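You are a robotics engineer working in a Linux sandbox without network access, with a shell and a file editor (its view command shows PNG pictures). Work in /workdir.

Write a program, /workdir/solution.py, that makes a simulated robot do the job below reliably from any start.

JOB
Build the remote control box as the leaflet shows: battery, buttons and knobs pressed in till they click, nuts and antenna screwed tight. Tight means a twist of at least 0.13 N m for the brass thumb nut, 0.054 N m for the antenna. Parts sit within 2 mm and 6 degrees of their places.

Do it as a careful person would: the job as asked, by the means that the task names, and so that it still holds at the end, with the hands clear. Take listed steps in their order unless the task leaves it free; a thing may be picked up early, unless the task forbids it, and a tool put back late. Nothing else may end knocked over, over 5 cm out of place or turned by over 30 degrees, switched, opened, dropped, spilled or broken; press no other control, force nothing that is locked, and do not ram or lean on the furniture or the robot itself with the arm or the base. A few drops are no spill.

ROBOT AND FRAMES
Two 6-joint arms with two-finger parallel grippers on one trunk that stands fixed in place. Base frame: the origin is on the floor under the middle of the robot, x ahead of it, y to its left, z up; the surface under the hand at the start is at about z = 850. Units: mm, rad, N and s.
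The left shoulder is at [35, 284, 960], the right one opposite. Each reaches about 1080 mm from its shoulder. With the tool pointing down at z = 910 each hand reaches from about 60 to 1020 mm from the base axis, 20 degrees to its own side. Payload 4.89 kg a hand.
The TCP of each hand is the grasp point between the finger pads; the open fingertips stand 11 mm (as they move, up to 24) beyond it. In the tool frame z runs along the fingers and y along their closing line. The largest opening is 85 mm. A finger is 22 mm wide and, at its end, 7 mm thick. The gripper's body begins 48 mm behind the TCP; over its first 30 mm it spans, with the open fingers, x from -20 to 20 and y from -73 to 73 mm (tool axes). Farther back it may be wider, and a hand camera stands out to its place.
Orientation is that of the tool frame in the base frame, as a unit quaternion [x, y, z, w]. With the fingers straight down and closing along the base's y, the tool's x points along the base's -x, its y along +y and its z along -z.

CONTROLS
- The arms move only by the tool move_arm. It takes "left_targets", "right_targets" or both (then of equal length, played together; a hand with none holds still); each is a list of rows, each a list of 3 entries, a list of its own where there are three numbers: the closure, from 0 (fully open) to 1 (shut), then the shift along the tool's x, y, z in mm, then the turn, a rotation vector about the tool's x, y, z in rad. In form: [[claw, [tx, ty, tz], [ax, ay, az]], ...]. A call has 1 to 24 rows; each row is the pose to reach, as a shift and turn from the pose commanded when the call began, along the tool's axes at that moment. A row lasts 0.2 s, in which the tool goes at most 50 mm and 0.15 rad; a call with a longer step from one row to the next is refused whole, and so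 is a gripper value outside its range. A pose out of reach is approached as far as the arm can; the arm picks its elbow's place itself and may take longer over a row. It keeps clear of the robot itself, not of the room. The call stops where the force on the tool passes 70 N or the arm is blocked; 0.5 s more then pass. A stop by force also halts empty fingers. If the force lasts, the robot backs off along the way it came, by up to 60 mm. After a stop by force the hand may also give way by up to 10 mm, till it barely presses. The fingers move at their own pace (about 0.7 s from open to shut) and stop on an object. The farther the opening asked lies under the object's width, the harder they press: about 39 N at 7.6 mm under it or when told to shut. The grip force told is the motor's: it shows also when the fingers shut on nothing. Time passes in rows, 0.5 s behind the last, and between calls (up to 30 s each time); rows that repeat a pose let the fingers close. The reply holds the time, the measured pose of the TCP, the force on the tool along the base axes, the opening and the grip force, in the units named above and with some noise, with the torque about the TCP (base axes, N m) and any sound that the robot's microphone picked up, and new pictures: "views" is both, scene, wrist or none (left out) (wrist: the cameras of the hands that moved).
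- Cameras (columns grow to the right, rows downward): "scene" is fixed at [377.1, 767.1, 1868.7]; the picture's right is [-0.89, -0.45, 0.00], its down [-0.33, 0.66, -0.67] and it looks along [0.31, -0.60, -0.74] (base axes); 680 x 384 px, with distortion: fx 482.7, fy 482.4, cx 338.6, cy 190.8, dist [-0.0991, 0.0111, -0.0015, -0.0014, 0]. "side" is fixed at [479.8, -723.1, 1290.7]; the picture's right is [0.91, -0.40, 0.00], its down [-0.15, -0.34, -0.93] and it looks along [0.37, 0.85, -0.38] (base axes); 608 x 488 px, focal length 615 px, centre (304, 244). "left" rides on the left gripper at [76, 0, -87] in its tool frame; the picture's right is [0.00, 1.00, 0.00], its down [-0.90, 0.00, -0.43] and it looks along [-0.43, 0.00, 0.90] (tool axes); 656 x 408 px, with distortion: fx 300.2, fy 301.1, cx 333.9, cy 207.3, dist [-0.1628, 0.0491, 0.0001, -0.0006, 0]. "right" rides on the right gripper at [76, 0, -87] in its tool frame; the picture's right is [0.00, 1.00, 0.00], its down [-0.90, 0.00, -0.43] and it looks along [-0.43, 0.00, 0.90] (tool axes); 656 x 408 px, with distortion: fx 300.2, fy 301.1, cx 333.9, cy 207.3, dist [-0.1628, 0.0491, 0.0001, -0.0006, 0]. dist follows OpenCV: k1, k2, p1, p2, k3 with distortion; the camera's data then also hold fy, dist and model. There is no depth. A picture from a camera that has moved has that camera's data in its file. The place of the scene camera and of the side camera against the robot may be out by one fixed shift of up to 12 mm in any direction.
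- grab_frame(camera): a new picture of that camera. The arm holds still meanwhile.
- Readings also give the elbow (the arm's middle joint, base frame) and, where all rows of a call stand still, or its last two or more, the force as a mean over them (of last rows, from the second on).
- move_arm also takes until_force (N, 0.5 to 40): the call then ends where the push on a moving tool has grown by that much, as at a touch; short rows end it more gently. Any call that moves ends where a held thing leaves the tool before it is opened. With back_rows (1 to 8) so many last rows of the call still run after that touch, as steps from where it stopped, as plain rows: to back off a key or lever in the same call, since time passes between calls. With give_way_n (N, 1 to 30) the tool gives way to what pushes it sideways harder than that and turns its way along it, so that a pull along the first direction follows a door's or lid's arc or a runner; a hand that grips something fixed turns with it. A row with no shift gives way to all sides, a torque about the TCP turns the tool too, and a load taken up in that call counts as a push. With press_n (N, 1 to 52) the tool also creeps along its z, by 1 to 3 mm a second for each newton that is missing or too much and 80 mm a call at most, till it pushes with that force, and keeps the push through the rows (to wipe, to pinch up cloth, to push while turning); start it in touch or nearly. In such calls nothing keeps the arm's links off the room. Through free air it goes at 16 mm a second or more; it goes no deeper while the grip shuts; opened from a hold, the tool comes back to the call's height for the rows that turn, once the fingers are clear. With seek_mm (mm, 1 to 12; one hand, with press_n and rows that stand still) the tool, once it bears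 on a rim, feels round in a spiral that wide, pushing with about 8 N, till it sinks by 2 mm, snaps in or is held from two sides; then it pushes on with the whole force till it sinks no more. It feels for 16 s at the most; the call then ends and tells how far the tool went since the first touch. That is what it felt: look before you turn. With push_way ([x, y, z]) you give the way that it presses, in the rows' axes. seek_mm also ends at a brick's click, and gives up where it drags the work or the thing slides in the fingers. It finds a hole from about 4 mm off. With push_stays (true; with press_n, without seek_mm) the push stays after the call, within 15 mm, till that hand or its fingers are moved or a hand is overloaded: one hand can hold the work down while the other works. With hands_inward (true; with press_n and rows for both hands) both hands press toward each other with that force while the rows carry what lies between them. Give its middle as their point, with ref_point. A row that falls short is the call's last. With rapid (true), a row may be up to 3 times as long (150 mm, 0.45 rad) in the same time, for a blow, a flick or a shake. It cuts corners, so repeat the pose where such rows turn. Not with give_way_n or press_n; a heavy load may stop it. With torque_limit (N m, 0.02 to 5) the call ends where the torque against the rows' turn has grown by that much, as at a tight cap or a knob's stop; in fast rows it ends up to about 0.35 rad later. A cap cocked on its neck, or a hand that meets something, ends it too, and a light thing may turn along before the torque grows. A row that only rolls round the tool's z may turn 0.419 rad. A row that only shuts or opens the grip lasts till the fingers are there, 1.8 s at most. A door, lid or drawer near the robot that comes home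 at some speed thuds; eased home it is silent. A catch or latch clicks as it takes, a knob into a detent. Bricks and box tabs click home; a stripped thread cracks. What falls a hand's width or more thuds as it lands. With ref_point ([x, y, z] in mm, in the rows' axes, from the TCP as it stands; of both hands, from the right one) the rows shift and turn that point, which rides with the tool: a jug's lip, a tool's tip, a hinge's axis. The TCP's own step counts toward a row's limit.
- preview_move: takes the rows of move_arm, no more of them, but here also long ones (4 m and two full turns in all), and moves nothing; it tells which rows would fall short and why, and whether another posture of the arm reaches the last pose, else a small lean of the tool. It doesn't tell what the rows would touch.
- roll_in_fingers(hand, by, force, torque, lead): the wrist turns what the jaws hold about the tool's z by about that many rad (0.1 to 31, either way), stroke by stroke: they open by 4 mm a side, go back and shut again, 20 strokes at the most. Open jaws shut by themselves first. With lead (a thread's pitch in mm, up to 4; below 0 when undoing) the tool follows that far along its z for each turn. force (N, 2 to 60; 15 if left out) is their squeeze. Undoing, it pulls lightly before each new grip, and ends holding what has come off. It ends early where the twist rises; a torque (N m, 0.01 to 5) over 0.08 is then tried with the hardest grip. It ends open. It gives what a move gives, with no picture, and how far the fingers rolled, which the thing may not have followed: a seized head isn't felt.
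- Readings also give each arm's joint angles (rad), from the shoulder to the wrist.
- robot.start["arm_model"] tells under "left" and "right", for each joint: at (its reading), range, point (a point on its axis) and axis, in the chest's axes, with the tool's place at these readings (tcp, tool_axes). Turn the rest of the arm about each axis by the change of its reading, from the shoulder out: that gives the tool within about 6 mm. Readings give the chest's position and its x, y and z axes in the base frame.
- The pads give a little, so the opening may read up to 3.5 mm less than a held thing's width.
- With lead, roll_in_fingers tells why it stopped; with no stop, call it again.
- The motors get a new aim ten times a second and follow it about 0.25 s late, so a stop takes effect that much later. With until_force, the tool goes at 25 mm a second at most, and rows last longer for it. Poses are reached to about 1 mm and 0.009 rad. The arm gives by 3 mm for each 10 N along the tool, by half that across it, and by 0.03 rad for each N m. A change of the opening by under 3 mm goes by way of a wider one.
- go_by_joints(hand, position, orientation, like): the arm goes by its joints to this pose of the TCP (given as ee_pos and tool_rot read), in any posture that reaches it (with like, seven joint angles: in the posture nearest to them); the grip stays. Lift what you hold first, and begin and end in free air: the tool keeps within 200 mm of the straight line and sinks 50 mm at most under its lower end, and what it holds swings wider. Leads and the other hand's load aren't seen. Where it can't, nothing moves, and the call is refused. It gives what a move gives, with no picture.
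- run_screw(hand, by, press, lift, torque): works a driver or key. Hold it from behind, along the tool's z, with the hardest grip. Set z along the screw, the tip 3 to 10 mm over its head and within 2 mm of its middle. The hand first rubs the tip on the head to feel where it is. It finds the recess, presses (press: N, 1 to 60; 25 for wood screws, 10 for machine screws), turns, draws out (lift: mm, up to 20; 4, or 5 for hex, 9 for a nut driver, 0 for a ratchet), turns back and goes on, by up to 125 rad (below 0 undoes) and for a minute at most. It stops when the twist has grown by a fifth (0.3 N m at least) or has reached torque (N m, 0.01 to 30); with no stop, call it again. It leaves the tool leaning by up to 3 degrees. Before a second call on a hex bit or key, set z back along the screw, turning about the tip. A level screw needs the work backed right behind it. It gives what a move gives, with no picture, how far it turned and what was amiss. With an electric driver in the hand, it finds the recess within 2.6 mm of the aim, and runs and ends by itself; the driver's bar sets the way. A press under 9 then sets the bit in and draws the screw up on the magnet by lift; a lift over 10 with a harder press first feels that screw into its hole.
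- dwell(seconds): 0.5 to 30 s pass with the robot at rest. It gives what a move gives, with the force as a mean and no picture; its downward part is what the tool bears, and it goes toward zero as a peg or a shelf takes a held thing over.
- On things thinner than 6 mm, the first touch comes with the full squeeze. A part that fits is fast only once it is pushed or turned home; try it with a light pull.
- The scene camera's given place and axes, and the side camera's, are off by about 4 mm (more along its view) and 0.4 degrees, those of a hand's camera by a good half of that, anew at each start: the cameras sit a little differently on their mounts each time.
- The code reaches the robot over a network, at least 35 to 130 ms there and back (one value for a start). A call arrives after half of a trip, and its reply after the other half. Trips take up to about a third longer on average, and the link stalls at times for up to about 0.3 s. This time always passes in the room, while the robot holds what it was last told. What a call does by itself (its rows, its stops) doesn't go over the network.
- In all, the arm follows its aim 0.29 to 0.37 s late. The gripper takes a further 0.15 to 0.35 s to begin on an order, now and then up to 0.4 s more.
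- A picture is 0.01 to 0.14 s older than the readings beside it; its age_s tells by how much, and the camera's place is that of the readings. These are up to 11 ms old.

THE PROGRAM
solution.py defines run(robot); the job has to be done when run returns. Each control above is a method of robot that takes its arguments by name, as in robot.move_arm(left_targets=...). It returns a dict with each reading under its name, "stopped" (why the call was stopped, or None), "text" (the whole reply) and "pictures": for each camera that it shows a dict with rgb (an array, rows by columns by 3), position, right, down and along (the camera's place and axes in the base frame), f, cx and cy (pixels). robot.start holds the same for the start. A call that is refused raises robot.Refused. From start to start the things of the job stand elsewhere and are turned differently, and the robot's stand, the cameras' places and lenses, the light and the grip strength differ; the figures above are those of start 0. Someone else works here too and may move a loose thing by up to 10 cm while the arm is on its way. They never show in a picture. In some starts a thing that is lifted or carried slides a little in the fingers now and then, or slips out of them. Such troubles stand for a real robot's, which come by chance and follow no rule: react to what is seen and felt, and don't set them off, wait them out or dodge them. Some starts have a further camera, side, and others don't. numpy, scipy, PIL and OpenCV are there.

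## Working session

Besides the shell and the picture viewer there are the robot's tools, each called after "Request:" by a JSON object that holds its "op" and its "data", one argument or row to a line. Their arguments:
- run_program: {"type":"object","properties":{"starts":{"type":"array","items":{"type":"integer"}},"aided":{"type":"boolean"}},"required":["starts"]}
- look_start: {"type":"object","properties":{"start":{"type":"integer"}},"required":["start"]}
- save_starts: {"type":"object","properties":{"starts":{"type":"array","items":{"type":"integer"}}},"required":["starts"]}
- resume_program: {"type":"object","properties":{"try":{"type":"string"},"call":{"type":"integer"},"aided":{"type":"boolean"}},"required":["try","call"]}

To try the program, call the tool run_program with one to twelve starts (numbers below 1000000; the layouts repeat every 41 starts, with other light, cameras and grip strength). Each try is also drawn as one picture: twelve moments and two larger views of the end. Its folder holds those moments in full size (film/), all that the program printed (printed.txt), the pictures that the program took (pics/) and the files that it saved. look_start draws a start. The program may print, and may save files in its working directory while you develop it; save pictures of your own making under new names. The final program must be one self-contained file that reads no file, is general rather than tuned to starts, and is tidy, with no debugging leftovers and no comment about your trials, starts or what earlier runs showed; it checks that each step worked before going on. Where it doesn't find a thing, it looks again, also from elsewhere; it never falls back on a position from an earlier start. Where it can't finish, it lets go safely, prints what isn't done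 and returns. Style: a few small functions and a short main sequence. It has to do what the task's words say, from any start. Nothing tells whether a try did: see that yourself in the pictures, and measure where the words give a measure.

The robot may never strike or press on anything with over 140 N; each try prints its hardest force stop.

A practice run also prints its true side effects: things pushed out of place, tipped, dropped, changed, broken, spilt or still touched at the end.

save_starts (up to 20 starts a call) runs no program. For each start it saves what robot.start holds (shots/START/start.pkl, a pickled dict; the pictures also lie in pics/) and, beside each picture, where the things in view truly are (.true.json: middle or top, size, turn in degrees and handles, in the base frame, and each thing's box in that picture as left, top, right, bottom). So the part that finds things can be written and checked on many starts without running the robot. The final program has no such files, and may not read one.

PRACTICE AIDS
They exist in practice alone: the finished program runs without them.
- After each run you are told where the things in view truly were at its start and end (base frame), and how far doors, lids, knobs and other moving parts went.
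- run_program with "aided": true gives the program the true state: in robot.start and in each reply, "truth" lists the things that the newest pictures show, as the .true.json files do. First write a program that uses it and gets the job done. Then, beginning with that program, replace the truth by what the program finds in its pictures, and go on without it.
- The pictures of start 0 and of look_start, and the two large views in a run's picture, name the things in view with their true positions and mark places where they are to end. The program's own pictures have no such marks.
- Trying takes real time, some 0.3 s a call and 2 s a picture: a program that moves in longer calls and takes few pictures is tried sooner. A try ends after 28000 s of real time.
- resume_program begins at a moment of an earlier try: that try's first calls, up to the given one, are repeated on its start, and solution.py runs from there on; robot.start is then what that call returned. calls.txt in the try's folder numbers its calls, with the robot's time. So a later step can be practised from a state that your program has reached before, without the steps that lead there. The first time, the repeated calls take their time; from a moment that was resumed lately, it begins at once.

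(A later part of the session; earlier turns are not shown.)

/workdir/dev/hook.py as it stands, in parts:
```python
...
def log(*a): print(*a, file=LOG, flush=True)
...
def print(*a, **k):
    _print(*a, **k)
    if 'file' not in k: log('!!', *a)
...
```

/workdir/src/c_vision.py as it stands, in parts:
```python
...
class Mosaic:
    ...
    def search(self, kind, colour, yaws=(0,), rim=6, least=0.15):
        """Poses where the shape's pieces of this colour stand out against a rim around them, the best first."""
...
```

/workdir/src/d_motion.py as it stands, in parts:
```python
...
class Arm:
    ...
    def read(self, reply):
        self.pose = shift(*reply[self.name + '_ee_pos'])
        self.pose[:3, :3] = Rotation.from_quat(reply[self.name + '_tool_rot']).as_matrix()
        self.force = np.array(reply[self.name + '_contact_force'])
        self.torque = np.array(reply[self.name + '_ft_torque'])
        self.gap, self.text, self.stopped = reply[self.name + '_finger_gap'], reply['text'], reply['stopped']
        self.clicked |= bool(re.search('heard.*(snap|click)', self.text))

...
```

Request:
{"op": "run_program", "data": {
  "starts": [20,46,14,43,44,47,50,53,54,56,57,63],
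  "aided": true
}}

```text
start 20: the program ran to its end; ended at 908 s after 357 calls; force stops 0; side effects: none; picture: runs/021_start20/film.png
truly, at the start (base frame, mm): front panel middle [992.0, 288.0, 884.0], turned 152.0 degrees; nine-volt battery middle [725.0, -278.0, 859.0], turned -146.0 degrees; brass thumb nut middle [669.0, -267.0, 856.0], turned -26.0 degrees; brass thumb nut middle [707.0, 61.0, 865.0], turned 88.0 degrees; green push button middle [738.0, -79.0, 873.0], turned -117.0 degrees; yellow push button middle [611.0, -124.0, 864.0], turned -89.0 degrees; red push button middle [783.0, -52.0, 873.0], turned 136.0 degrees; blue push button middle [692.0, 7.0, 873.0], turned -172.0 degrees; encoder knob middle [578.0, -186.0, 858.0], turned 98.0 degrees; encoder knob middle [522.0, -121.0, 858.0], turned -157.0 degrees; encoder knob middle [780.0, -172.0, 858.0], turned 101.0 degrees; antenna middle [647.0, -103.0, 892.0], turned -135.0 degrees; control case middle [847.0, 100.0, 886.0], turned -135.0 degrees
truly, at the end (base frame, mm): front panel middle [847.0, 100.0, 916.0], turned -135.0 degrees; nine-volt battery middle [813.0, 77.0, 872.0], turned -135.0 degrees; brass thumb nut middle [936.0, 127.0, 914.0], turned -33.0 degrees; brass thumb nut middle [820.0, 11.0, 914.0], turned -164.0 degrees; green push button middle [895.0, 140.0, 902.0], turned -96.0 degrees; yellow push button middle [869.0, 115.0, 902.0], turned 75.0 degrees; red push button middle [868.0, 167.0, 902.0], turned -70.0 degrees; blue push button middle [842.0, 141.0, 902.0], turned -156.0 degrees; encoder knob middle [802.0, 102.0, 919.0], turned 112.0 degrees; encoder knob middle [772.0, 73.0, 919.0], turned -150.0 degrees; encoder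 knob middle [815.0, 60.0, 919.0], turned 98.0 degrees; antenna middle [852.0, 44.0, 943.0], turned -67.0 degrees; closet door middle [543.0, -919.0, 1015.0], turned to 0.0 degrees (shut 0.0, open 95.0)
truly, parts that move: closet door turns from 0 (shut) to 95 (open) degrees: 0 at the start, 0 to 0 on the way, 0 at the end; fourth-lowest-row fifth-from-left drawer slides from 0 (shut) to 118 (open) mm: 0 at the start, 0 to 0 on the way, 0 at the end; sweep button slides from 0 (shut) to 3 (open) mm: -0 at the start, -0 to -0 on the way, -0 at the end; fifth-lowest-row far-right drawer slides from 0 (shut) to 118 (open) mm: 4 at the start, 4 to 4 on the way, 4 at the end; fourth-lowest-row far-right drawer slides from 0 (shut) to 118 (open) mm: 0 at the start, 0 to 0 on the way, 0 at the end; motors drawer slides from 0 (shut) to 118 (open) mm: 0 at the start, 0 to 0 on the way, 0 at the end; third-lowest-row far-right drawer slides from 0 (shut) to 118 (open) mm: 0 at the start, 0 to 0 on the way, 0 at the end; second-lowest-row far-right drawer slides from 0 (shut) to 118 (open) mm: 0 at the start, 0 to 0 on the way, 0 at the end
the box is built
clock 908.1 cpu 122

start 46: the program ran to its end; ended at 1170 s after 469 calls; force stops 0; side effects: none; picture: runs/021_start46/film.png
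truly, at the start (base frame, mm): front panel middle [996.0, 179.0, 884.0], turned -135.0 degrees; nine-volt battery middle [622.0, -97.0, 868.0], turned 73.0 degrees; brass thumb nut middle [751.0, -327.0, 856.0], turned -130.0 degrees; brass thumb nut middle [689.0, -342.0, 856.0], turned 0.0 degrees; green push button middle [705.0, -165.0, 873.0], turned 89.0 degrees; yellow push button middle [778.0, -113.0, 873.0], turned -122.0 degrees; red push button middle [776.0, -262.0, 864.0], turned 62.0 degrees; blue push button middle [627.0, -312.0, 864.0], turned -52.0 degrees; encoder knob middle [544.0, -191.0, 858.0], turned -13.0 degrees; encoder knob middle [758.0, -214.0, 860.0], turned -136.0 degrees; encoder knob middle [627.0, -211.0, 858.0], turned -1.0 degrees; antenna middle [647.0, -173.0, 892.0], turned -135.0 degrees
truly, at the end (base frame, mm): front panel middle [846.0, 28.0, 916.0], turned -135.0 degrees; nine-volt battery middle [812.0, 6.0, 872.0], turned -135.0 degrees; brass thumb nut middle [819.0, -61.0, 914.0], turned -153.0 degrees; brass thumb nut middle [936.0, 55.0, 914.0], turned 11.0 degrees; green push button middle [894.0, 67.0, 902.0], turned 3.0 degrees; yellow push button middle [868.0, 42.0, 902.0], turned -126.0 degrees; red push button middle [867.0, 94.0, 902.0], turned 90.0 degrees; blue push button middle [842.0, 69.0, 902.0], turned -23.0 degrees; encoder knob middle [801.0, 30.0, 919.0], turned -2.0 degrees; encoder knob middle [772.0, 0.0, 919.0], turned -80.0 degrees; encoder knob middle [814.0, -13.0, 919.0], turned -163.0 degrees; antenna middle [851.0, -28.0, 943.0], turned -61.0 degrees
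truly, parts that move: fourth-lowest-row fifth-from-left drawer slides from 0 (shut) to 118 (open) mm: 0 at the start, 0 to 0 on the way, 0 at the end; sweep button slides from 0 (shut) to 3 (open) mm: -0 at the start, -0 to -0 on the way, -0 at the end; fifth-lowest-row far-right drawer slides from 0 (shut) to 118 (open) mm: 4 at the start, 4 to 4 on the way, 4 at the end; fourth-lowest-row far-right drawer slides from 0 (shut) to 118 (open) mm: 0 at the start, 0 to 0 on the way, 0 at the end; motors drawer slides from 0 (shut) to 118 (open) mm: 0 at the start, 0 to 0 on the way, 0 at the end; second-lowest-row far-right drawer slides from 0 (shut) to 118 (open) mm: 0 at the start, 0 to 0 on the way, 0 at the end; bottom-row far-right drawer slides from 0 (shut) to 118 (open) mm: 0 at the start, 0 to 0 on the way, 0 at the end; bottom-row centre-left drawer slides from 0 (shut) to 118 (open) mm: 0 at the start, 0 to 0 on the way, 0 at the end
trouble: the fingers did not get the battery
the box is built
clock 1170.3 cpu 258

start 14: the program ran to its end; ended at 2305 s after 661 calls; force stops 0; side effects: none; picture: runs/021_start14/film.png
truly, at the start (base frame, mm): front panel middle [957.0, 236.0, 881.0], turned -55.0 degrees; nine-volt battery middle [550.0, -204.0, 859.0], turned 86.0 degrees; brass thumb nut middle [641.0, -112.0, 865.0], turned -86.0 degrees; brass thumb nut middle [690.0, -124.0, 865.0], turned 58.0 degrees; green push button middle [789.0, -308.0, 864.0], turned 176.0 degrees; yellow push button middle [692.0, -49.0, 873.0], turned -147.0 degrees; red push button middle [736.0, -344.0, 864.0], turned -26.0 degrees; blue push button middle [721.0, -89.0, 873.0], turned 118.0 degrees; encoder knob middle [982.0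, 70.0, 867.0], turned -70.0 degrees; encoder knob middle [720.0, -162.0, 867.0], turned 71.0 degrees; encoder knob middle [630.0, -211.0, 858.0], turned 69.0 degrees; antenna middle [647.0, -173.0, 892.0], turned -135.0 degrees
truly, at the end (base frame, mm): front panel middle [846.0, 29.0, 916.0], turned -135.0 degrees; nine-volt battery middle [813.0, 6.0, 872.0], turned -135.0 degrees; brass thumb nut middle [936.0, 56.0, 914.0], turned -75.0 degrees; brass thumb nut middle [820.0, -60.0, 914.0], turned 123.0 degrees; green push button middle [895.0, 68.0, 902.0], turned -156.0 degrees; yellow push button middle [869.0, 43.0, 902.0], turned -108.0 degrees; red push button middle [868.0, 95.0, 902.0], turned 0.0 degrees; blue push button middle [843.0, 70.0, 902.0], turned 127.0 degrees; encoder knob middle [995.0, 80.0, 869.0], turned -53.0 degrees; encoder knob middle [814.0, -11.0, 919.0], turned 77.0 degrees; encoder knob middle [802.0, 31.0, 919.0], turned 84.0 degrees; antenna middle [646.0, -174.0, 892.0], turned -135.0 degrees
truly, parts that move: sweep button slides from 0 (shut) to 3 (open) mm: -0 at the start, -0 to -0 on the way, -0 at the end; fourth-lowest-row far-right drawer slides from 0 (shut) to 118 (open) mm: 0 at the start, 0 to 0 on the way, 0 at the end; fifth-lowest-row far-right drawer slides from 0 (shut) to 118 (open) mm: 4 at the start, 4 to 4 on the way, 4 at the end; servo tester switch turns from -12 (shut) to 12 (open) degrees: -12 at the start, -12 to -12 on the way, -12 at the end; second-lowest-row far-right drawer slides from 0 (shut) to 118 (open) mm: 0 at the start, 0 to 0 on the way, 0 at the end; third-lowest-row far-right drawer slides from 0 (shut) to 118 (open) mm: 0 at the start, 0 to 0 on the way, 0 at the end; bottom-row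 far-right drawer slides from 0 (shut) to 118 (open) mm: 0 at the start, 0 to 0 on the way, 0 at the end
trouble: no knob is to be seen
trouble: no knob is to be seen
trouble: no knob is to be seen
clock 2304.5 cpu 1054

start 43: the program ran to its end; ended at 857 s after 364 calls; force stops 0; side effects: none; picture: runs/021_start43/film.png
truly, at the start (base frame, mm): front panel middle [878.0, 113.0, 884.0], turned -20.0 degrees; nine-volt battery middle [508.0, -228.0, 868.0], turned -131.0 degrees; brass thumb nut middle [559.0, -317.0, 865.0], turned -162.0 degrees; brass thumb nut middle [698.0, -423.0, 856.0], turned -117.0 degrees; green push button middle [678.0, -203.0, 873.0], turned -53.0 degrees; yellow push button middle [564.0, -160.0, 873.0], turned 36.0 degrees; red push button middle [632.0, -436.0, 864.0], turned 11.0 degrees; blue push button middle [615.0, -281.0, 873.0], turned -19.0 degrees; encoder knob middle [647.0, -361.0, 858.0], turned -164.0 degrees; encoder knob middle [621.0, -194.0, 867.0], turned 91.0 degrees; encoder knob middle [480.0, -378.0, 858.0], turned -10.0 degrees; antenna middle [541.0, -279.0, 892.0], turned -135.0 degrees; fifth-lowest-row far-right drawer middle [888.0, -476.0, 1112.0], slid to 4.0 (shut 0.0, open 118.0); motors drawer middle [891.0, -479.0, 1157.0], slid to 0.0 (shut 0.0, open 118.0); breadboard middle [899.0, -444.0, 1195.0], turned -141.0 degrees; fourth-lowest-row far-right drawer middle [891.0, -479.0, 1067.0], slid to 0.0 (shut 0.0, open 118.0)
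truly, at the end (base frame, mm): front panel middle [741.0, -76.0, 916.0], turned -135.0 degrees; nine-volt battery middle [707.0, -99.0, 872.0], turned -135.0 degrees; brass thumb nut middle [714.0, -165.0, 914.0], turned 23.0 degrees; brass thumb nut middle [830.0, -49.0, 914.0], turned -121.0 degrees; green push button middle [789.0, -37.0, 902.0], turned -57.0 degrees; yellow push button middle [764.0, -62.0, 902.0], turned 40.0 degrees; red push button middle [762.0, -10.0, 902.0], turned 47.0 degrees; blue push button middle [737.0, -35.0, 902.0], turned 9.0 degrees; encoder knob middle [696.0, -74.0, 919.0], turned -176.0 degrees; encoder knob middle [709.0, -116.0, 919.0], turned 93.0 degrees; encoder knob middle [667.0, -104.0, 919.0], turned 16.0 degrees; antenna middle [746.0, -132.0, 943.0], turned -106.0 degrees
truly, parts that move: fifth-lowest-row far-right drawer slides from 0 (shut) to 118 (open) mm: 4 at the start, 4 to 4 on the way, 4 at the end; motors drawer slides from 0 (shut) to 118 (open) mm: 0 at the start, 0 to 0 on the way, 0 at the end; fourth-lowest-row far-right drawer slides from 0 (shut) to 118 (open) mm: 0 at the start, 0 to 0 on the way, 0 at the end; fourth-lowest-row fifth-from-left drawer slides from 0 (shut) to 118 (open) mm: 0 at the start, 0 to 0 on the way, 0 at the end; sweep button slides from 0 (shut) to 3 (open) mm: -0 at the start, -0 to -0 on the way, -0 at the end; third-lowest-row centre-right drawer slides from 0 (shut) to 118 (open) mm: 0 at the start, 0 to 0 on the way, 0 at the end; third-lowest-row far-right drawer slides from 0 (shut) to 118 (open) mm: 0 at the start, 0 to 0 on the way, 0 at the end; bottom-row centre-right drawer slides from 0 (shut) to 118 (open) mm: 0 at the start, 0 to 0 on the way, 0 at the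 end
trouble: the blue button is not where it was
the box is built
clock 856.5 cpu 131

start 44: the program ran to its end; ended at 888 s after 372 calls; force stops 0; side effects: none; picture: runs/021_start44/film.png
truly, at the start (base frame, mm): front panel middle [890.0, 72.0, 884.0], turned -135.0 degrees; nine-volt battery middle [554.0, -225.0, 868.0], turned 121.0 degrees; brass thumb nut middle [600.0, -133.0, 865.0], turned -135.0 degrees; brass thumb nut middle [677.0, -188.0, 865.0], turned 56.0 degrees; green push button middle [664.0, -350.0, 864.0], turned 91.0 degrees; yellow push button middle [570.0, -469.0, 864.0], turned 82.0 degrees; red push button middle [503.0, -373.0, 864.0], turned -46.0 degrees; blue push button middle [551.0, -369.0, 863.0], turned -12.0 degrees; encoder knob middle [428.0, -310.0, 858.0], turned 108.0 degrees; encoder knob middle [719.0, -443.0, 858.0], turned -142.0 degrees; encoder knob middle [464.0, -335.0, 858.0], turned -116.0 degrees; antenna middle [541.0, -279.0, 892.0], turned -135.0 degrees; fifth-lowest-row far-right drawer middle [888.0, -476.0, 1112.0], slid to 4.0 (shut 0.0, open 118.0); motors drawer middle [891.0, -479.0, 1157.0], slid to 0.0 (shut 0.0, open 118.0); breadboard middle [899.0, -444.0, 1195.0], turned -141.0 degrees; fourth-lowest-row far-right drawer middle [891.0, -479.0, 1067.0], slid to 0.0 (shut 0.0, open 118.0)
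truly, at the end (base frame, mm): front panel middle [741.0, -76.0, 916.0], turned -135.0 degrees; nine-volt battery middle [707.0, -99.0, 872.0], turned -135.0 degrees; brass thumb nut middle [830.0, -50.0, 914.0], turned -166.0 degrees; brass thumb nut middle [714.0, -166.0, 914.0], turned 142.0 degrees; green push button middle [790.0, -36.0, 902.0], turned 109.0 degrees; yellow push button middle [764.0, -62.0, 902.0], turned 124.0 degrees; red push button middle [763.0, -9.0, 902.0], turned -7.0 degrees; blue push button middle [737.0, -35.0, 902.0], turned 56.0 degrees; encoder knob middle [667.0, -103.0, 919.0], turned 127.0 degrees; encoder knob middle [709.0, -116.0, 919.0], turned 85.0 degrees; encoder knob middle [697.0, -74.0, 919.0], turned -162.0 degrees; antenna middle [746.0, -132.0, 943.0], turned -131.0 degrees
truly, parts that move: fifth-lowest-row far-right drawer slides from 0 (shut) to 118 (open) mm: 4 at the start, 4 to 4 on the way, 4 at the end; motors drawer slides from 0 (shut) to 118 (open) mm: 0 at the start, 0 to 0 on the way, 0 at the end; fourth-lowest-row far-right drawer slides from 0 (shut) to 118 (open) mm: 0 at the start, 0 to 0 on the way, 0 at the end; sweep button slides from 0 (shut) to 3 (open) mm: -0 at the start, -0 to -0 on the way, -0 at the end; third-lowest-row centre-right drawer slides from 0 (shut) to 118 (open) mm: 0 at the start, 0 to 0 on the way, 0 at the end; third-lowest-row far-right drawer slides from 0 (shut) to 118 (open) mm: 0 at the start, 0 to 0 on the way, 0 at the end; second-lowest-row far-right drawer slides from 0 (shut) to 118 (open) mm: 0 at the start, 0 to 0 on the way, 0 at the end; bottom-row far-right drawer slides from 0 (shut) to 118 (open) mm: 0 at the start, 0 to 0 on the way, 0 at the end
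trouble: the battery is not where it was
the box is built
clock 887.5 cpu 141

start 47: the program ran to its end; ended at 852 s after 352 calls; force stops 0; side effects: none; picture: runs/021_start47/film.png
truly, at the start (base frame, mm): front panel middle [925.0, 37.0, 884.0], turned -135.0 degrees; nine-volt battery middle [543.0, -263.0, 868.0], turned -131.0 degrees; brass thumb nut middle [478.0, -341.0, 856.0], turned -35.0 degrees; brass thumb nut middle [532.0, -342.0, 856.0], turned 137.0 degrees; green push button middle [535.0, -444.0, 864.0], turned 97.0 degrees; yellow push button middle [593.0, -232.0, 873.0], turned -154.0 degrees; red push button middle [702.0, -213.0, 873.0], turned -147.0 degrees; blue push button middle [652.0, -413.0, 863.0], turned -136.0 degrees; encoder knob middle [641.0, -323.0, 867.0], turned -175.0 degrees; encoder knob middle [666.0, -467.0, 858.0], turned -58.0 degrees; encoder knob middle [607.0, -351.0, 867.0], turned -82.0 degrees; antenna middle [576.0, -315.0, 892.0], turned -135.0 degrees
truly, at the end (base frame, mm): front panel middle [776.0, -113.0, 916.0], turned -136.0 degrees; nine-volt battery middle [742.0, -135.0, 872.0], turned -136.0 degrees; brass thumb nut middle [866.0, -86.0, 914.0], turned -40.0 degrees; brass thumb nut middle [749.0, -201.0, 914.0], turned -141.0 degrees; green push button middle [825.0, -74.0, 902.0], turned 137.0 degrees; yellow push button middle [799.0, -99.0, 902.0], turned -146.0 degrees; red push button middle [798.0, -47.0, 902.0], turned -124.0 degrees; blue push button middle [773.0, -72.0, 902.0], turned 130.0 degrees; encoder knob middle [744.0, -153.0, 919.0], turned -154.0 degrees; encoder knob middle [702.0, -140.0, 919.0], turned -29.0 degrees; encoder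 knob middle [732.0, -111.0, 919.0], turned -144.0 degrees; antenna middle [781.0, -169.0, 943.0], turned -123.0 degrees
truly, parts that move: fourth-lowest-row fifth-from-left drawer slides from 0 (shut) to 118 (open) mm: 0 at the start, 0 to 0 on the way, 0 at the end; sweep button slides from 0 (shut) to 3 (open) mm: -0 at the start, -0 to -0 on the way, -0 at the end; fifth-lowest-row far-right drawer slides from 0 (shut) to 118 (open) mm: 4 at the start, 4 to 4 on the way, 4 at the end; motors drawer slides from 0 (shut) to 118 (open) mm: 0 at the start, 0 to 0 on the way, 0 at the end; light switch turns from -26 (shut) to 26 (open) degrees: 26 at the start, 26 to 26 on the way, 26 at the end; fourth-lowest-row seventh-from-left drawer slides from 0 (shut) to 118 (open) mm: 0 at the start, 0 to 0 on the way, 0 at the end; bottom-row far-right drawer slides from 0 (shut) to 118 (open) mm: 0 at the start, 0 to 0 on the way, 0 at the end; fourth-lowest-row sixth-from-left drawer slides from 0 (shut) to 118 (open) mm: 0 at the start, 0 to 0 on the way, 0 at the end
the box is built
clock 852.5 cpu 148

start 50: the program ran to its end; ended at 970 s after 392 calls; force stops 0; side effects: none; picture: runs/021_start50/film.png
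truly, at the start (base frame, mm): front panel middle [964.0, 248.0, 884.0], turned 137.0 degrees; nine-volt battery middle [578.0, -86.0, 868.0], turned -131.0 degrees; brass thumb nut middle [565.0, -226.0, 856.0], turned -32.0 degrees; brass thumb nut middle [670.0, -9.0, 865.0], turned -12.0 degrees; green push button middle [548.0, -179.0, 864.0], turned -133.0 degrees; yellow push button middle [682.0, -324.0, 864.0], turned 58.0 degrees; red push button middle [692.0, -125.0, 873.0], turned -136.0 degrees; blue push button middle [535.0, -121.0, 864.0], turned -32.0 degrees; encoder knob middle [625.0, -56.0, 867.0], turned 148.0 degrees; encoder knob middle [744.0, -44.0, 867.0], turned -7.0 degrees; encoder knob middle [635.0, -269.0, 858.0], turned -136.0 degrees; antenna middle [612.0, -138.0, 892.0], turned -135.0 degrees; fifth-lowest-row far-right drawer middle [959.0, -334.0, 1112.0], slid to 4.0 (shut 0.0, open 118.0); motors drawer middle [962.0, -337.0, 1157.0], slid to 0.0 (shut 0.0, open 118.0); fourth-lowest-row far-right drawer middle [962.0, -337.0, 1067.0], slid to 0.0 (shut 0.0, open 118.0); proto drawer middle [982.0, -316.0, 1200.0], slid to 0.0 (shut 0.0, open 118.0)
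truly, at the end (base frame, mm): front panel middle [813.0, 62.0, 916.0], turned -135.0 degrees; nine-volt battery middle [778.0, 41.0, 872.0], turned -136.0 degrees; brass thumb nut middle [902.0, 90.0, 914.0], turned -20.0 degrees; brass thumb nut middle [785.0, -26.0, 914.0], turned -55.0 degrees; green push button middle [861.0, 102.0, 902.0], turned -104.0 degrees; yellow push button middle [835.0, 77.0, 902.0], turned 93.0 degrees; red push button middle [834.0, 129.0, 902.0], turned -123.0 degrees; blue push button middle [809.0, 104.0, 902.0], turned -23.0 degrees; encoder knob middle [768.0, 65.0, 919.0], turned 155.0 degrees; encoder knob middle [781.0, 22.0, 919.0], turned -175.0 degrees; encoder knob middle [738.0, 35.0, 919.0], turned -114.0 degrees; antenna middle [817.0, 7.0, 943.0], turned -101.0 degrees; closet door middle [508.0, -954.0, 1015.0], turned to 0.0 degrees (shut 0.0, open 95.0); door lever middle [699.0, -762.0, 940.0], turned to -0.0 degrees (shut 0.0, open 40.0)
truly, parts that move: fifth-lowest-row far-right drawer slides from 0 (shut) to 118 (open) mm: 4 at the start, 4 to 4 on the way, 4 at the end; motors drawer slides from 0 (shut) to 118 (open) mm: 0 at the start, 0 to 0 on the way, 0 at the end; fourth-lowest-row far-right drawer slides from 0 (shut) to 118 (open) mm: 0 at the start, 0 to 0 on the way, 0 at the end; proto drawer slides from 0 (shut) to 118 (open) mm: 0 at the start, 0 to 0 on the way, 0 at the end; closet door turns from 0 (shut) to 95 (open) degrees: 0 at the start, 0 to 0 on the way, 0 at the end; sweep button slides from 0 (shut) to 3 (open) mm: -0 at the start, -0 to -0 on the way, -0 at the end; door lever turns from 0 (shut) to 40 (open) degrees: -0 at the start, -0 to -0 on the way, -0 at the end; servo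 tester switch turns from -12 (shut) to 12 (open) degrees: -12 at the start, -12 to -12 on the way, -12 at the end
trouble: the fingers did not get the red button
the box is built
clock 970.0 cpu 135

start 53: the program ran to its end; ended at 1010 s after 431 calls; force stops 0; side effects: none; picture: runs/021_start53/film.png
truly, at the start (base frame, mm): front panel middle [937.0, 218.0, 882.0], turned 139.0 degrees; nine-volt battery middle [715.0, -12.0, 868.0], turned -45.0 degrees; brass thumb nut middle [687.0, -134.0, 865.0], turned 85.0 degrees; brass thumb nut middle [624.0, -211.0, 856.0], turned -13.0 degrees; green push button middle [728.0, -164.0, 873.0], turned 7.0 degrees; yellow push button middle [581.0, -264.0, 864.0], turned 11.0 degrees; red push button middle [803.0, -295.0, 864.0], turned 127.0 degrees; blue push button middle [658.0, -300.0, 864.0], turned 43.0 degrees; encoder knob middle [656.0, -103.0, 867.0], turned 74.0 degrees; encoder knob middle [754.0, -240.0, 858.0], turned 25.0 degrees; encoder knob middle [671.0, -57.0, 867.0], turned -83.0 degrees; antenna middle [647.0, -173.0, 892.0], turned -135.0 degrees; control case middle [847.0, 30.0, 886.0], turned -135.0 degrees; green project board middle [847.0, 30.0, 861.0], turned -135.0 degrees; light switch middle [927.0, -565.0, 1111.0], turned to 26.0 degrees (shut -26.0, open 26.0); fifth-lowest-row far-right drawer middle [994.0, -370.0, 1112.0], slid to 4.0 (shut 0.0, open 118.0)
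truly, at the end (base frame, mm): front panel middle [849.0, 29.0, 916.0], turned -135.0 degrees; nine-volt battery middle [814.0, 6.0, 872.0], turned -134.0 degrees; brass thumb nut middle [821.0, -60.0, 914.0], turned -157.0 degrees; brass thumb nut middle [937.0, 56.0, 914.0], turned -67.0 degrees; green push button middle [897.0, 68.0, 902.0], turned 23.0 degrees; yellow push button middle [872.0, 43.0, 902.0], turned 125.0 degrees; red push button middle [870.0, 95.0, 902.0], turned 142.0 degrees; blue push button middle [845.0, 70.0, 902.0], turned 77.0 degrees; encoder knob middle [804.0, 31.0, 919.0], turned 80.0 degrees; encoder knob middle [775.0, 1.0, 919.0], turned 142.0 degrees; encoder knob middle [817.0, -12.0, 919.0], turned -88.0 degrees; antenna middle [854.0, -27.0, 943.0], turned -66.0 degrees
truly, parts that move: light switch turns from -26 (shut) to 26 (open) degrees: 26 at the start, 26 to 26 on the way, 26 at the end; fifth-lowest-row far-right drawer slides from 0 (shut) to 118 (open) mm: 4 at the start, 4 to 4 on the way, 4 at the end; sweep button slides from 0 (shut) to 3 (open) mm: -0 at the start, -0 to -0 on the way, -0 at the end; fourth-lowest-row far-right drawer slides from 0 (shut) to 118 (open) mm: 0 at the start, 0 to 0 on the way, 0 at the end; motors drawer slides from 0 (shut) to 118 (open) mm: 0 at the start, 0 to 0 on the way, 0 at the end; second-lowest-row far-right drawer slides from 0 (shut) to 118 (open) mm: 0 at the start, 0 to 0 on the way, 0 at the end; bottom-row far-right drawer slides from 0 (shut) to 118 (open) mm: 0 at the start, 0 to 0 on the way, 0 at the end
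the box is built
clock 1009.5 cpu 155

start 54: the program ran to its end; ended at 808 s after 341 calls; force stops 0; side effects: none; picture: runs/021_start54/film.png
truly, at the start (base frame, mm): front panel middle [711.0, 261.0, 882.0], turned -163.0 degrees; nine-volt battery middle [715.0, -175.0, 868.0], turned -98.0 degrees; brass thumb nut middle [718.0, -70.0, 865.0], turned -90.0 degrees; brass thumb nut middle [813.0, -58.0, 865.0], turned -118.0 degrees; green push button middle [1048.0, -220.0, 864.0], turned -162.0 degrees; yellow push button middle [757.0, -71.0, 873.0], turned -19.0 degrees; red push button middle [805.0, -296.0, 864.0], turned 22.0 degrees; blue push button middle [814.0, -160.0, 873.0], turned -33.0 degrees; encoder knob middle [724.0, -269.0, 858.0], turned -100.0 degrees; encoder knob middle [834.0, -102.0, 867.0], turned 129.0 degrees; encoder knob middle [881.0, -307.0, 858.0], turned -178.0 degrees; antenna middle [780.0, -215.0, 892.0], turned -90.0 degrees; sweep button middle [737.0, 458.0, 883.0], slid to -0.0 (shut 0.0, open 3.0); battery pack middle [791.0, 462.0, 896.0], turned -90.0 degrees; servo tester switch middle [737.0, 494.0, 882.0], turned to -12.0 degrees (shut -12.0, open 12.0); control case middle [778.0, 70.0, 886.0], turned -90.0 degrees
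truly, at the end (base frame, mm): front panel middle [778.0, 69.0, 916.0], turned -90.0 degrees; nine-volt battery middle [770.0, 30.0, 872.0], turned -90.0 degrees; brass thumb nut middle [823.0, 151.0, 914.0], turned 67.0 degrees; brass thumb nut middle [822.0, -13.0, 914.0], turned -71.0 degrees; green push button middle [785.0, 131.0, 902.0], turned -102.0 degrees; yellow push button middle [784.0, 95.0, 902.0], turned -13.0 degrees; red push button middle [747.0, 131.0, 902.0], turned 58.0 degrees; blue push button middle [746.0, 95.0, 902.0], turned -10.0 degrees; encoder knob middle [745.0, 39.0, 919.0], turned -79.0 degrees; encoder knob middle [784.0, 18.0, 919.0], turned 107.0 degrees; encoder knob middle [744.0, -3.0, 919.0], turned -156.0 degrees; antenna middle [821.0, 33.0, 943.0], turned -46.0 degrees
truly, parts that move: sweep button slides from 0 (shut) to 3 (open) mm: -0 at the start, -0 to -0 on the way, -0 at the end; servo tester switch turns from -12 (shut) to 12 (open) degrees: -12 at the start, -12 to -12 on the way, -12 at the end; fourth-lowest-row far-right drawer slides from 0 (shut) to 118 (open) mm: 0 at the start, 0 to 0 on the way, 0 at the end; fifth-lowest-row far-right drawer slides from 0 (shut) to 118 (open) mm: 4 at the start, 4 to 4 on the way, 4 at the end; motors drawer slides from 0 (shut) to 118 (open) mm: 0 at the start, 0 to 0 on the way, 0 at the end; second-lowest-row far-right drawer slides from 0 (shut) to 118 (open) mm: 0 at the start, 0 to 0 on the way, 0 at the end; bottom-row far-right drawer slides from 0 (shut) to 118 (open) mm: 0 at the start, 0 to 0 on the way, 0 at the end; third-lowest-row far-right drawer slides from 0 (shut) to 118 (open) mm: 0 at the start, 0 to 0 on the way, 0 at the end
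the box is built
clock 807.5 cpu 111

start 56: the program ran to its end; ended at 1301 s after 525 calls; force stops 0; side effects: none; picture: runs/021_start56/film.png
truly, at the start (base frame, mm): front panel middle [885.0, 88.0, 883.0], turned 121.0 degrees; nine-volt battery middle [540.0, -279.0, 868.0], turned -37.0 degrees; brass thumb nut middle [591.0, -377.0, 859.0], turned -101.0 degrees; brass thumb nut middle [497.0, -351.0, 856.0], turned 54.0 degrees; green push button middle [627.0, -196.0, 873.0], turned -63.0 degrees; yellow push button middle [725.0, -251.0, 873.0], turned -135.0 degrees; red push button middle [636.0, -256.0, 873.0], turned 15.0 degrees; blue push button middle [726.0, -463.0, 864.0], turned 73.0 degrees; encoder knob middle [677.0, -360.0, 858.0], turned -69.0 degrees; encoder knob middle [551.0, -342.0, 862.0], turned 51.0 degrees; encoder knob middle [652.0, -424.0, 858.0], turned -86.0 degrees; antenna middle [576.0, -315.0, 892.0], turned -135.0 degrees; motors drawer middle [926.0, -514.0, 1157.0], slid to 0.0 (shut 0.0, open 118.0); fifth-lowest-row far-right drawer middle [924.0, -511.0, 1112.0], slid to 4.0 (shut 0.0, open 118.0); breadboard middle [934.0, -480.0, 1195.0], turned -141.0 degrees; light switch middle [857.0, -706.0, 1111.0], turned to 26.0 degrees (shut -26.0, open 26.0)
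truly, at the end (base frame, mm): front panel middle [776.0, -111.0, 916.0], turned -135.0 degrees; nine-volt battery middle [742.0, -134.0, 872.0], turned -135.0 degrees; brass thumb nut middle [750.0, -201.0, 914.0], turned -175.0 degrees; brass thumb nut middle [865.0, -84.0, 914.0], turned 46.0 degrees; green push button middle [824.0, -72.0, 902.0], turned 114.0 degrees; yellow push button middle [799.0, -97.0, 902.0], turned -117.0 degrees; red push button middle [797.0, -45.0, 902.0], turned 35.0 degrees; blue push button middle [772.0, -70.0, 902.0], turned 109.0 degrees; encoder knob middle [732.0, -109.0, 919.0], turned -101.0 degrees; encoder knob middle [702.0, -139.0, 919.0], turned 111.0 degrees; encoder knob middle [744.0, -152.0, 919.0], turned -90.0 degrees; antenna middle [781.0, -167.0, 943.0], turned -116.0 degrees
truly, parts that move: motors drawer slides from 0 (shut) to 118 (open) mm: 0 at the start, 0 to 0 on the way, 0 at the end; fifth-lowest-row far-right drawer slides from 0 (shut) to 118 (open) mm: 4 at the start, 4 to 4 on the way, 4 at the end; light switch turns from -26 (shut) to 26 (open) degrees: 26 at the start, 26 to 26 on the way, 26 at the end; sweep button slides from 0 (shut) to 3 (open) mm: -0 at the start, -0 to -0 on the way, -0 at the end; fourth-lowest-row fifth-from-left drawer slides from 0 (shut) to 118 (open) mm: 0 at the start, 0 to 0 on the way, 0 at the end; fourth-lowest-row far-right drawer slides from 0 (shut) to 118 (open) mm: 0 at the start, 0 to 0 on the way, 0 at the end; third-lowest-row far-right drawer slides from 0 (shut) to 118 (open) mm: 0 at the start, 0 to 0 on the way, 0 at the end; bottom-row far-right drawer slides from 0 (shut) to 118 (open) mm: 0 at the start, 0 to 0 on the way, 0 at the end
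trouble: a part slipped out of the right hand
trouble: a part slipped out of the right hand
trouble: a part slipped out of the right hand
the box is built
clock 1301.3 cpu 333

start 57: the program ran to its end; ended at 1025 s after 417 calls; force stops 0; side effects: none; picture: runs/021_start57/film.png
truly, at the start (base frame, mm): front panel middle [918.0, 143.0, 884.0], turned 179.0 degrees; nine-volt battery middle [631.0, -278.0, 868.0], turned -50.0 degrees; brass thumb nut middle [629.0, -123.0, 865.0], turned 100.0 degrees; brass thumb nut middle [588.0, -162.0, 865.0], turned 179.0 degrees; green push button middle [529.0, -301.0, 864.0], turned -177.0 degrees; yellow push button middle [700.0, -309.0, 864.0], turned -130.0 degrees; red push button middle [703.0, -213.0, 873.0], turned 76.0 degrees; blue push button middle [497.0, -259.0, 864.0], turned 134.0 degrees; encoder knob middle [623.0, -184.0, 867.0], turned 165.0 degrees; encoder knob middle [644.0, -227.0, 867.0], turned -145.0 degrees; encoder knob middle [665.0, -415.0, 858.0], turned -157.0 degrees; antenna middle [576.0, -244.0, 892.0], turned -135.0 degrees
truly, at the end (base frame, mm): front panel middle [776.0, -41.0, 916.0], turned -135.0 degrees; nine-volt battery middle [743.0, -64.0, 872.0], turned -135.0 degrees; brass thumb nut middle [750.0, -131.0, 914.0], turned 72.0 degrees; brass thumb nut middle [866.0, -15.0, 914.0], turned -125.0 degrees; green push button middle [825.0, -2.0, 902.0], turned -157.0 degrees; yellow push button middle [799.0, -27.0, 902.0], turned -128.0 degrees; red push button middle [798.0, 25.0, 902.0], turned -64.0 degrees; blue push button middle [772.0, 0.0, 902.0], turned -155.0 degrees; encoder knob middle [744.0, -81.0, 919.0],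 turned 163.0 degrees; encoder knob middle [732.0, -39.0, 919.0], turned -130.0 degrees; encoder knob middle [702.0, -68.0, 919.0], turned -121.0 degrees; antenna middle [781.0, -97.0, 943.0], turned -121.0 degrees
truly, parts that move: fourth-lowest-row fifth-from-left drawer slides from 0 (shut) to 118 (open) mm: 0 at the start, 0 to 0 on the way, 0 at the end; sweep button slides from 0 (shut) to 3 (open) mm: -0 at the start, -0 to -0 on the way, -0 at the end; fifth-lowest-row far-right drawer slides from 0 (shut) to 118 (open) mm: 4 at the start, 4 to 4 on the way, 4 at the end; motors drawer slides from 0 (shut) to 118 (open) mm: 0 at the start, 0 to 0 on the way, 0 at the end; fifth-lowest-row seventh-from-left drawer slides from 0 (shut) to 118 (open) mm: 0 at the start, 0 to 0 on the way, 0 at the end; proto drawer slides from 0 (shut) to 118 (open) mm: 0 at the start, 0 to 0 on the way, 0 at the end; second-lowest-row far-right drawer slides from 0 (shut) to 118 (open) mm: 0 at the start, 0 to 0 on the way, 0 at the end; fourth-lowest-row sixth-from-left drawer slides from 0 (shut) to 118 (open) mm: 0 at the start, 0 to 0 on the way, 0 at the end
trouble: a part slipped out of the right hand
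the box is built
clock 1024.7 cpu 185

start 63: the program ran to its end; ended at 971 s after 395 calls; force stops 0; side effects: none; picture: runs/021_start63/film.png
truly, at the start (base frame, mm): front panel middle [678.0, 280.0, 884.0], turned -90.0 degrees; nine-volt battery middle [628.0, -180.0, 868.0], turned 10.0 degrees; brass thumb nut middle [618.0, -70.0, 865.0], turned -90.0 degrees; brass thumb nut middle [640.0, -318.0, 856.0], turned 133.0 degrees; green push button middle [613.0, -112.0, 873.0], turned 100.0 degrees; yellow push button middle [717.0, -115.0, 873.0], turned 178.0 degrees; red push button middle [850.0, -188.0, 864.0], turned 172.0 degrees; blue push button middle [902.0, -193.0, 864.0], turned 58.0 degrees; encoder knob middle [654.0, -61.0, 867.0], turned -152.0 degrees; encoder knob middle [599.0, -264.0, 860.0], turned -7.0 degrees; encoder knob middle [768.0, -295.0, 858.0], turned 176.0 degrees; antenna middle [680.0, -215.0, 892.0], turned -90.0 degrees; control case middle [678.0, 70.0, 886.0], turned -90.0 degrees; green project board middle [678.0, 70.0, 861.0], turned -90.0 degrees
truly, at the end (base frame, mm): front panel middle [679.0, 70.0, 916.0], turned -90.0 degrees; nine-volt battery middle [671.0, 30.0, 872.0], turned -91.0 degrees; brass thumb nut middle [723.0, -12.0, 914.0], turned 156.0 degrees; brass thumb nut middle [723.0, 152.0, 914.0], turned 145.0 degrees; green push button middle [685.0, 132.0, 902.0], turned 113.0 degrees; yellow push button middle [685.0, 96.0, 902.0], turned -165.0 degrees; red push button middle [647.0, 132.0, 902.0], turned -158.0 degrees; blue push button middle [647.0, 96.0, 902.0], turned 77.0 degrees; encoder knob middle [685.0, 19.0, 919.0], turned 45.0 degrees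; encoder knob middle [646.0, -2.0, 919.0], turned 179.0 degrees; encoder knob middle [646.0, 40.0, 919.0], turned -157.0 degrees; antenna middle [722.0, 34.0, 943.0], turned -132.0 degrees; servo angle dial middle [641.0, 538.0, 889.0], turned to -0.0 degrees (shut -90.0, open 90.0); servo tester switch middle [637.0, 494.0, 882.0], turned to -12.0 degrees (shut -12.0, open 12.0); practice board middle [670.0, 640.0, 858.0], turned -86.0 degrees; servo tester middle [665.0, 500.0, 884.0], turned -90.0 degrees
truly, parts that move: fourth-lowest-row fifth-from-left drawer slides from 0 (shut) to 118 (open) mm: 0 at the start, 0 to 0 on the way, 0 at the end; sweep button slides from 0 (shut) to 3 (open) mm: -0 at the start, -0 to -0 on the way, -0 at the end; servo tester switch turns from -12 (shut) to 12 (open) degrees: -12 at the start, -12 to -12 on the way, -12 at the end; servo angle dial turns from -90 (shut) to 90 (open) degrees: -0 at the start, -0 to -0 on the way, -0 at the end; fourth-lowest-row far-right drawer slides from 0 (shut) to 118 (open) mm: 0 at the start, 0 to 0 on the way, 0 at the end; fifth-lowest-row far-right drawer slides from 0 (shut) to 118 (open) mm: 4 at the start, 4 to 4 on the way, 4 at the end; motors drawer slides from 0 (shut) to 118 (open) mm: 0 at the start, 0 to 0 on the way, 0 at the end; third-lowest-row far-right drawer slides from 0 (shut) to 118 (open) mm: 0 at the start, 0 to 0 on the way, 0 at the end
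the box is built
clock 971.3 cpu 195
```

```bash
cd /workdir; grep -n '!!\|^> install\|^> drag\|^< next_move\|^< look_closely' runs/021_start14/log.txt | tail -16 | cut -c1-170; grep -n -A14 '^> drag_out' runs/021_start14/log.txt | cut -c1-230 | head -40
```

```text
644:!! trouble: no knob is to be seen
649:> install #415 t1246 knob (72, -33, 61)
682:< look_closely +20s cpu 10.5 []
722:< look_closely +25s cpu 39.8 []
742:< look_closely +30s cpu 6.9 []
763:< look_closely +23s cpu 37.8 []
771:< look_closely +40s cpu 13.4 []
772:!! trouble: no knob is to be seen
777:> install #508 t1647 knob (72, -33, 61)
811:< look_closely +19s cpu 6.7 []
851:< look_closely +26s cpu 33.1 []
884:< look_closely +25s cpu 44.3 []
885:!! trouble: no knob is to be seen
890:> install #590 t2005 knob (72, -33, 61)
923:< look_closely +21s cpu 9.6 []
963:< look_closely +22s cpu 33.8 []
532:> drag_out #329 t827
533-   #330 t851 l 1r c1.00  p [-112.3   36.3  953.3] tilt 20.0 yaw 118 f [-0.4  0.1 -0.5] tz 0.01 gap 0.3 22.8 
534-   #331 t855 l 12r c1.00  p [-131.    55.6  916.6] tilt 44.9 yaw -165 f [0.  0.4 0.4] tz 0.01 gap 0.3 22.7 
535-   #332 t859 l 16r c1.00 {'until_force': 3} p [-131.    55.5  900.1] tilt 44.9 yaw -165 f [ 0.6 -0.5  0.9] tz -0.01 gap 0.3 20.9 stopped in row 14 (left hand): TOUCH
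536-   #333 t862 l 10r c1.00 {'press_n': 4} p [-155.4   61.   899. ] tilt 44.9 yaw -165 f [0.5 0.5 0.6] tz 0.0 gap 0.3 22.3 
537-   #334 t863 l 1r c1.00  p [-152.5   54.6  924.9] tilt 44.9 yaw -165 f [0.  0.  0.4] tz -0.04 gap 0.3 22.8 
538-< drag_out +36s cpu 0.3 
539-> look_closely #334 t863
540-   #335 t866 l 13r c1.00  p [-128.5   35.5  951. ] tilt 25.1 yaw 117 f [ 0.   0.2 -0.2] tz -0.01 gap 0.3 22.4 
541-   #336 look left
542-   #337 t871 l 14r c1.00  p [-128.    35.4  951.6] tilt 25.1 yaw 23 f [ 0.5 -0.3  0. ] tz 0.03 gap 0.3 22.8 
543-   #338 look left
544-< look_closely +8s cpu 24.2 []
545-> survey #338 t871 knob
546-   #339 t900 l 22r c1.00  p [ -18.9 -778.1 1119.3] tilt 0.3 yaw 90 f [ 0.8 -0.7  0.3] tz 0.01 gap 0.3 22.8 
```

```bash
cd /workdir && for s in 46 50; do grep -B14 -A0 'did not get' runs/021_start$s/log.txt | sed 's/  */ /g' | cut -c1-170; grep -A22 'did not get' runs/021_start$s/log.txt | grep 'look_closely\|survey' | cut -c1-170; echo; done
```

```text
 #27 look right
 #28 t81 r 14r c0.00 p [263.3 -63.5 960.6] tilt 0.1 yaw 69 f [-1.2 0.9 -0.8] tz -0.01 gap 85.2 0.0 
 #29 look right
< look_closely +27s cpu 2.5 battery [249.1 -70. 9. ] tilt 0 (err [ 0.2 2.1 -0.4] true tilt 0) up 1.00 print 1.03
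> next_move #29 t81 (40, -7.8, 12)
< next_move +0s cpu 0.3 right cost 10 direct True tilt 0/0 opening 40
> pick #29 t81
 #30 t87 r 13r c0.53 p [247.8 -70.8 928.9] tilt 0.1 yaw 163 f [ 0.9 0.5 -0.4] tz -0.01 gap 39.9 0.1 
 #31 t88 r 1r c0.53 p [247.8 -70.8 928.8] tilt 0.1 yaw 163 f [ 0.6 -0.6 0.4] tz 0.01 gap 39.9 0.0 
 #32 look right
 support pick battery [249. -70. 9.] tilt 0 (err [ 0.2 2.1 -0.4] true tilt 0) 0.61
 #33 t90 r 6r c0.53 {'until_force': 6} p [246.5 -70.8 900. ] tilt 0.1 yaw 163 f [ 0.6 -0.3 0.2] tz 0.03 gap 39.9 0.0 
 #34 t92 r 3r c0.53 {'until_force': 6} p [247.3 -70.1 892. ] tilt 0.1 yaw 163 f [0.5 0.2 0.4] tz -0.02 gap 39.9 0.0 
 #35 t94 r 1r c1.00 p [247.2 -69.8 891.9] tilt 0.1 yaw 163 f [ 0.1 0.4 -0.1] tz 0.02 gap 0.0 32.8 
!! trouble: the fingers did not get the battery
> look_closely #41 t102
< look_closely +16s cpu 2.9 []
> look_closely #48 t118

 #254 t638 r 14r c1.00 p [217.6 49. 966. ] tilt 0.0 yaw 65 f [-0.1 0. -0.7] tz 0.0 gap 0.1 30.7 
 #255 look right
< look_closely +13s cpu 8.4 red button [219.7 49.1 9. ] tilt 0 (err [ 0.8 -0.4 -0.2] true tilt 0) up 1.00
> next_move #255 t638 (-62, -32, 38)
< next_move +0s cpu 0.5 left cost 11 direct True tilt 0/0 opening 42
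> pick #255 t638
 #256 t651 r 17r c1.00 p [ 817.4 116.8 1117.3] tilt 0.2 yaw 90 f [-0.3 0. -0.4] tz 0.0 gap 0.1 30.8 
 #257 t657 l 22r c0.51 p [220.2 50.6 928.4] tilt 0.1 yaw 139 f [-0.4 0.2 0.5] tz -0.01 gap 42.1 0.1 
 #258 t658 l 1r c0.51 p [219.9 50.6 928.7] tilt 0.3 yaw 139 f [ 0.6 -0.2 -0.7] tz 0.01 gap 42.1 0.0 
 #259 look left
 support pick red button [218.4 48.5 9. ] tilt 0 (err [ 1.3 0.8 -0.2] true tilt 0) 0.69
 #260 t660 l 5r c0.51 {'until_force': 6} p [217.3 47.9 910.7] tilt 0.3 yaw 139 f [-0.2 0.7 0.4] tz 0.01 gap 42.1 0.0 
 #261 t661 l 3r c0.51 {'until_force': 6} p [217.5 46.4 903.5] tilt 0.3 yaw 139 f [-0.2 -0.1 0.3] tz 0.02 gap 42.1 0.0 
 #262 t663 l 1r c1.00 p [217.9 47.6 906.2] tilt 0.2 yaw 139 f [-1.4 -0.6 7.2] tz 0.02 gap 20.2 37.9 
!! trouble: the fingers did not get the red button
> look_closely #269 t680
< look_closely +22s cpu 3.5 red button [219.1  48.    9. ] tilt 0 (err [ 0.4 -1.  -0.2] true tilt 0) up 1.00
```

```bash
cd /workdir && python3 - <<'E'
import re,glob,numpy as np
tl=lambda o: np.sqrt(57**2-(o/2-5)**2)-32
N={'battery':10+tl(26),'nut':2.5+tl(20),'knob':5+tl(20),'antenna':5+tl(15),'button':15.3+tl(28)}
rows=[]
for f in sorted(glob.glob('runs/02[01]_start*/log.txt')):
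    L=open(f).read().split('\n')
    for i,l in enumerate(L):
        m=re.search(r'support pick (?:\w+ )?(battery|nut|knob|antenna|button) \[(.*?)\] tilt 0 ',l)
        if m and 'until' in L[i+1] and 'until' in L[i+2]:
            z=float(m[2].split()[2]); 
            g=lambda s:(float(re.search(r'p \[(.*?)\]',s)[1].split()[2]),float(re.search(r'tilt ([\d.]+)',s)[1]))
            (zh,t),(z1,_),(z2,_)=g(L[i-2]),g(L[i+1]),g(L[i+2])
            if t<1 and z in (0,9): n=850+z+N[m[1]]; rows.append((zh-n-35,z1-n-8,z2-n,m[1],f[5:16],L[i+2].split()[0],L[i+2].split()[2]))
a=np.array([r[:3] for r in rows if r[3]!='antenna']); print(len(a),a.mean(0),a.std(0))
for r in sorted(rows,key=lambda r:-abs(r[2]))[:22]: print(np.round(r[:3],1),*r[3:])
E
sed -n '/#334 t863/,/survey #338/p' runs/021_start14/log.txt | head -3 | cut -c1-100; ls runs/021_start14/pics | head -100 | tail -12; cat dev/show.py
```

```text
168 [0.06764616 0.13966997 0.18252711] [1.30871208 1.25448583 1.18632719]
[-6.5 -7.3 -6.4] battery 021_start53 #34 r
[-4.9  4.1  4.9] button 021_start50 #261 l
[5.4 4.2 4.3] battery 020_start20 #64 l
[2.5 3.1 3.4] battery 020_start48 #33 r
[2.4 3.  3.1] battery 020_start52 #33 r
[2.4 3.9 2.9] knob 020_start4/ #285 r
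[3.  2.3 2.9] button 020_start42 #203 r
[1.7 3.2 2.7] nut 020_start42 #110 r
[2.6 2.6 2.7] battery 020_start42 #33 r
[2.9 2.  2.7] battery 020_start60 #86 r
[2.6 2.7 2.6] battery 020_start42 #62 r
[2.7 2.5 2.5] battery 020_start14 #34 r
[2.7 2.8 2.5] battery 020_start27 #33 r
[2.3 2.6 2.4] button 020_start58 #174 r
[1.8 2.7 2.4] battery 020_start51 #34 r
[-0.8 -1.5 -2.3] button 021_start20 #178 l
[2.1 2.4 2.2] battery 020_start58 #33 r
[2.2 2.7 1.9] knob 020_start52 #296 r
[-0.9 -1.5 -1.9] knob 021_start46 #334 r
[ 0.4 -1.4 -1.4] battery 021_start46 #34 r
[0.8 1.1 1.4] nut 021_start20 #80 r
[-0.2  1.3  1.4] knob 021_start53 #379 r
   #334 t863 l 1r c1.00  p [-152.5   54.6  924.9] tilt 44.9 yaw -165 f [0.  0.  0.4] tz -0.04 gap 0.
< drag_out +36s cpu 0.3 
> look_closely #334 t863
262_right.json
262_right.png
266_right.json
266_right.png
273_right.json
273_right.png
285_right.json
285_right.png
287_right.json
287_right.png
290_right.json
290_right.png
"""show.py out run:call[:x,y,z] ...  crops of views"""
from lib import *
import sys
ims=[]
for a in sys.argv[2:]:
    p=a.split(':'); get,d=runviews(p[0]); calls=[v['call'] for v in d['views']]; c=min(calls,key=lambda k:abs(k-int(p[1]))); v=get(c)
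    im=(255*(v.raw/255.)**0.7).astype(np.uint8)
    if len(p)>2:
        if ',' in p[2]: pt=np.array(eval(p[2]),float)
        else: pt=np.array([t for t in v.meta['truth'] if p[2] in t['name']][int(p[3]) if len(p)>3 else 0]['centre'])
        u=v.project(pt[None])[0]; k=3; im=cv2.getRectSubPix(cv2.resize(im,None,fx=k,fy=k,interpolation=cv2.INTER_CUBIC),(500,400),tuple(map(float,u*k)))
    else: im=cv2.resize(im,(643,400))
    cv2.putText(im,f'{p[0][4:]} {c}',(5,15),0,0.5,(255,255,0),1); ims.append(im)
w=max(i.shape[1] for i in ims); ims=[np.pad(i,((0,0),(0,w-i.shape[1]),(0,0))) for i in ims]; n=3 if len(ims)>4 else 2
while len(ims)%n: ims.append(0*ims[0])
cv2.imwrite(f'/workdir/v/{sys.argv[1]}.png',np.vstack([np.hstack(ims[i:i+n]) for i in range(0,len(ims),n)])[:,:,::-1])
```

```bash
cd /workdir && sed -n '519,531p;544,575p' runs/021_start14/log.txt | grep -v '^   #' | sed 's/  */ /g' | cut -c1-260; grep -n 'look' runs/021_start14/log.txt | sed -n '/#32[0-9]/p' | head; ls runs/021_start14/pics/*.png | wc -l; ls runs/021_start14/pics/*.png | tail -3; cd dev; python3 show.py a 021_start14:326:982,70,867 021_start14:328:982,70,867 021_start14:336:995,80,869 021_start14:338:995,80,869
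```

```text
< survey +22s cpu 13.9 antenna [284.8 6.4 9. ] tilt 0 (err [ 0.4 -0.7 -0.5] true tilt 0); knob [-125.2 64.2 9. ] tilt 0 (err [-0.6 -0.5 -0.1] true tilt 0)
> look_closely #325 t806
< look_closely +20s cpu 11.5 knob [-125.4 64.6 9. ] tilt 0 (err [-0.1 -0.7 -0.1] true tilt 0) up 1.00
> next_move #329 t827 (72, -33, 61)
< next_move +0s cpu 11.2 None
< look_closely +8s cpu 24.2 []
> survey #338 t871 knob
< survey +41s cpu 25.9 antenna [284.8 6.4 9. ] tilt 0 (err [ 0.4 -0.7 -0.5] true tilt 0)
> survey #347 t912 knob
< survey +31s cpu 4.9 antenna [284.8 6.4 9. ] tilt 0 (err [ 0.4 -0.7 -0.5] true tilt 0); knob [-22.9 -69.1 24.8] tilt 13 (err [ 14.3 60.9 -51.9] true tilt 0)
> look_closely #351 t943
< look_closely +19s cpu 10.8 []
> survey #358 t962 knob
515:   #320 look right
519:   #322 look right
522:   #325 look left
524:> look_closely #325 t806
526:   #327 look left
528:   #329 look left
214
runs/021_start14/pics/720_right.png
runs/021_start14/pics/722_right.png
runs/021_start14/pics/724_right.png
```

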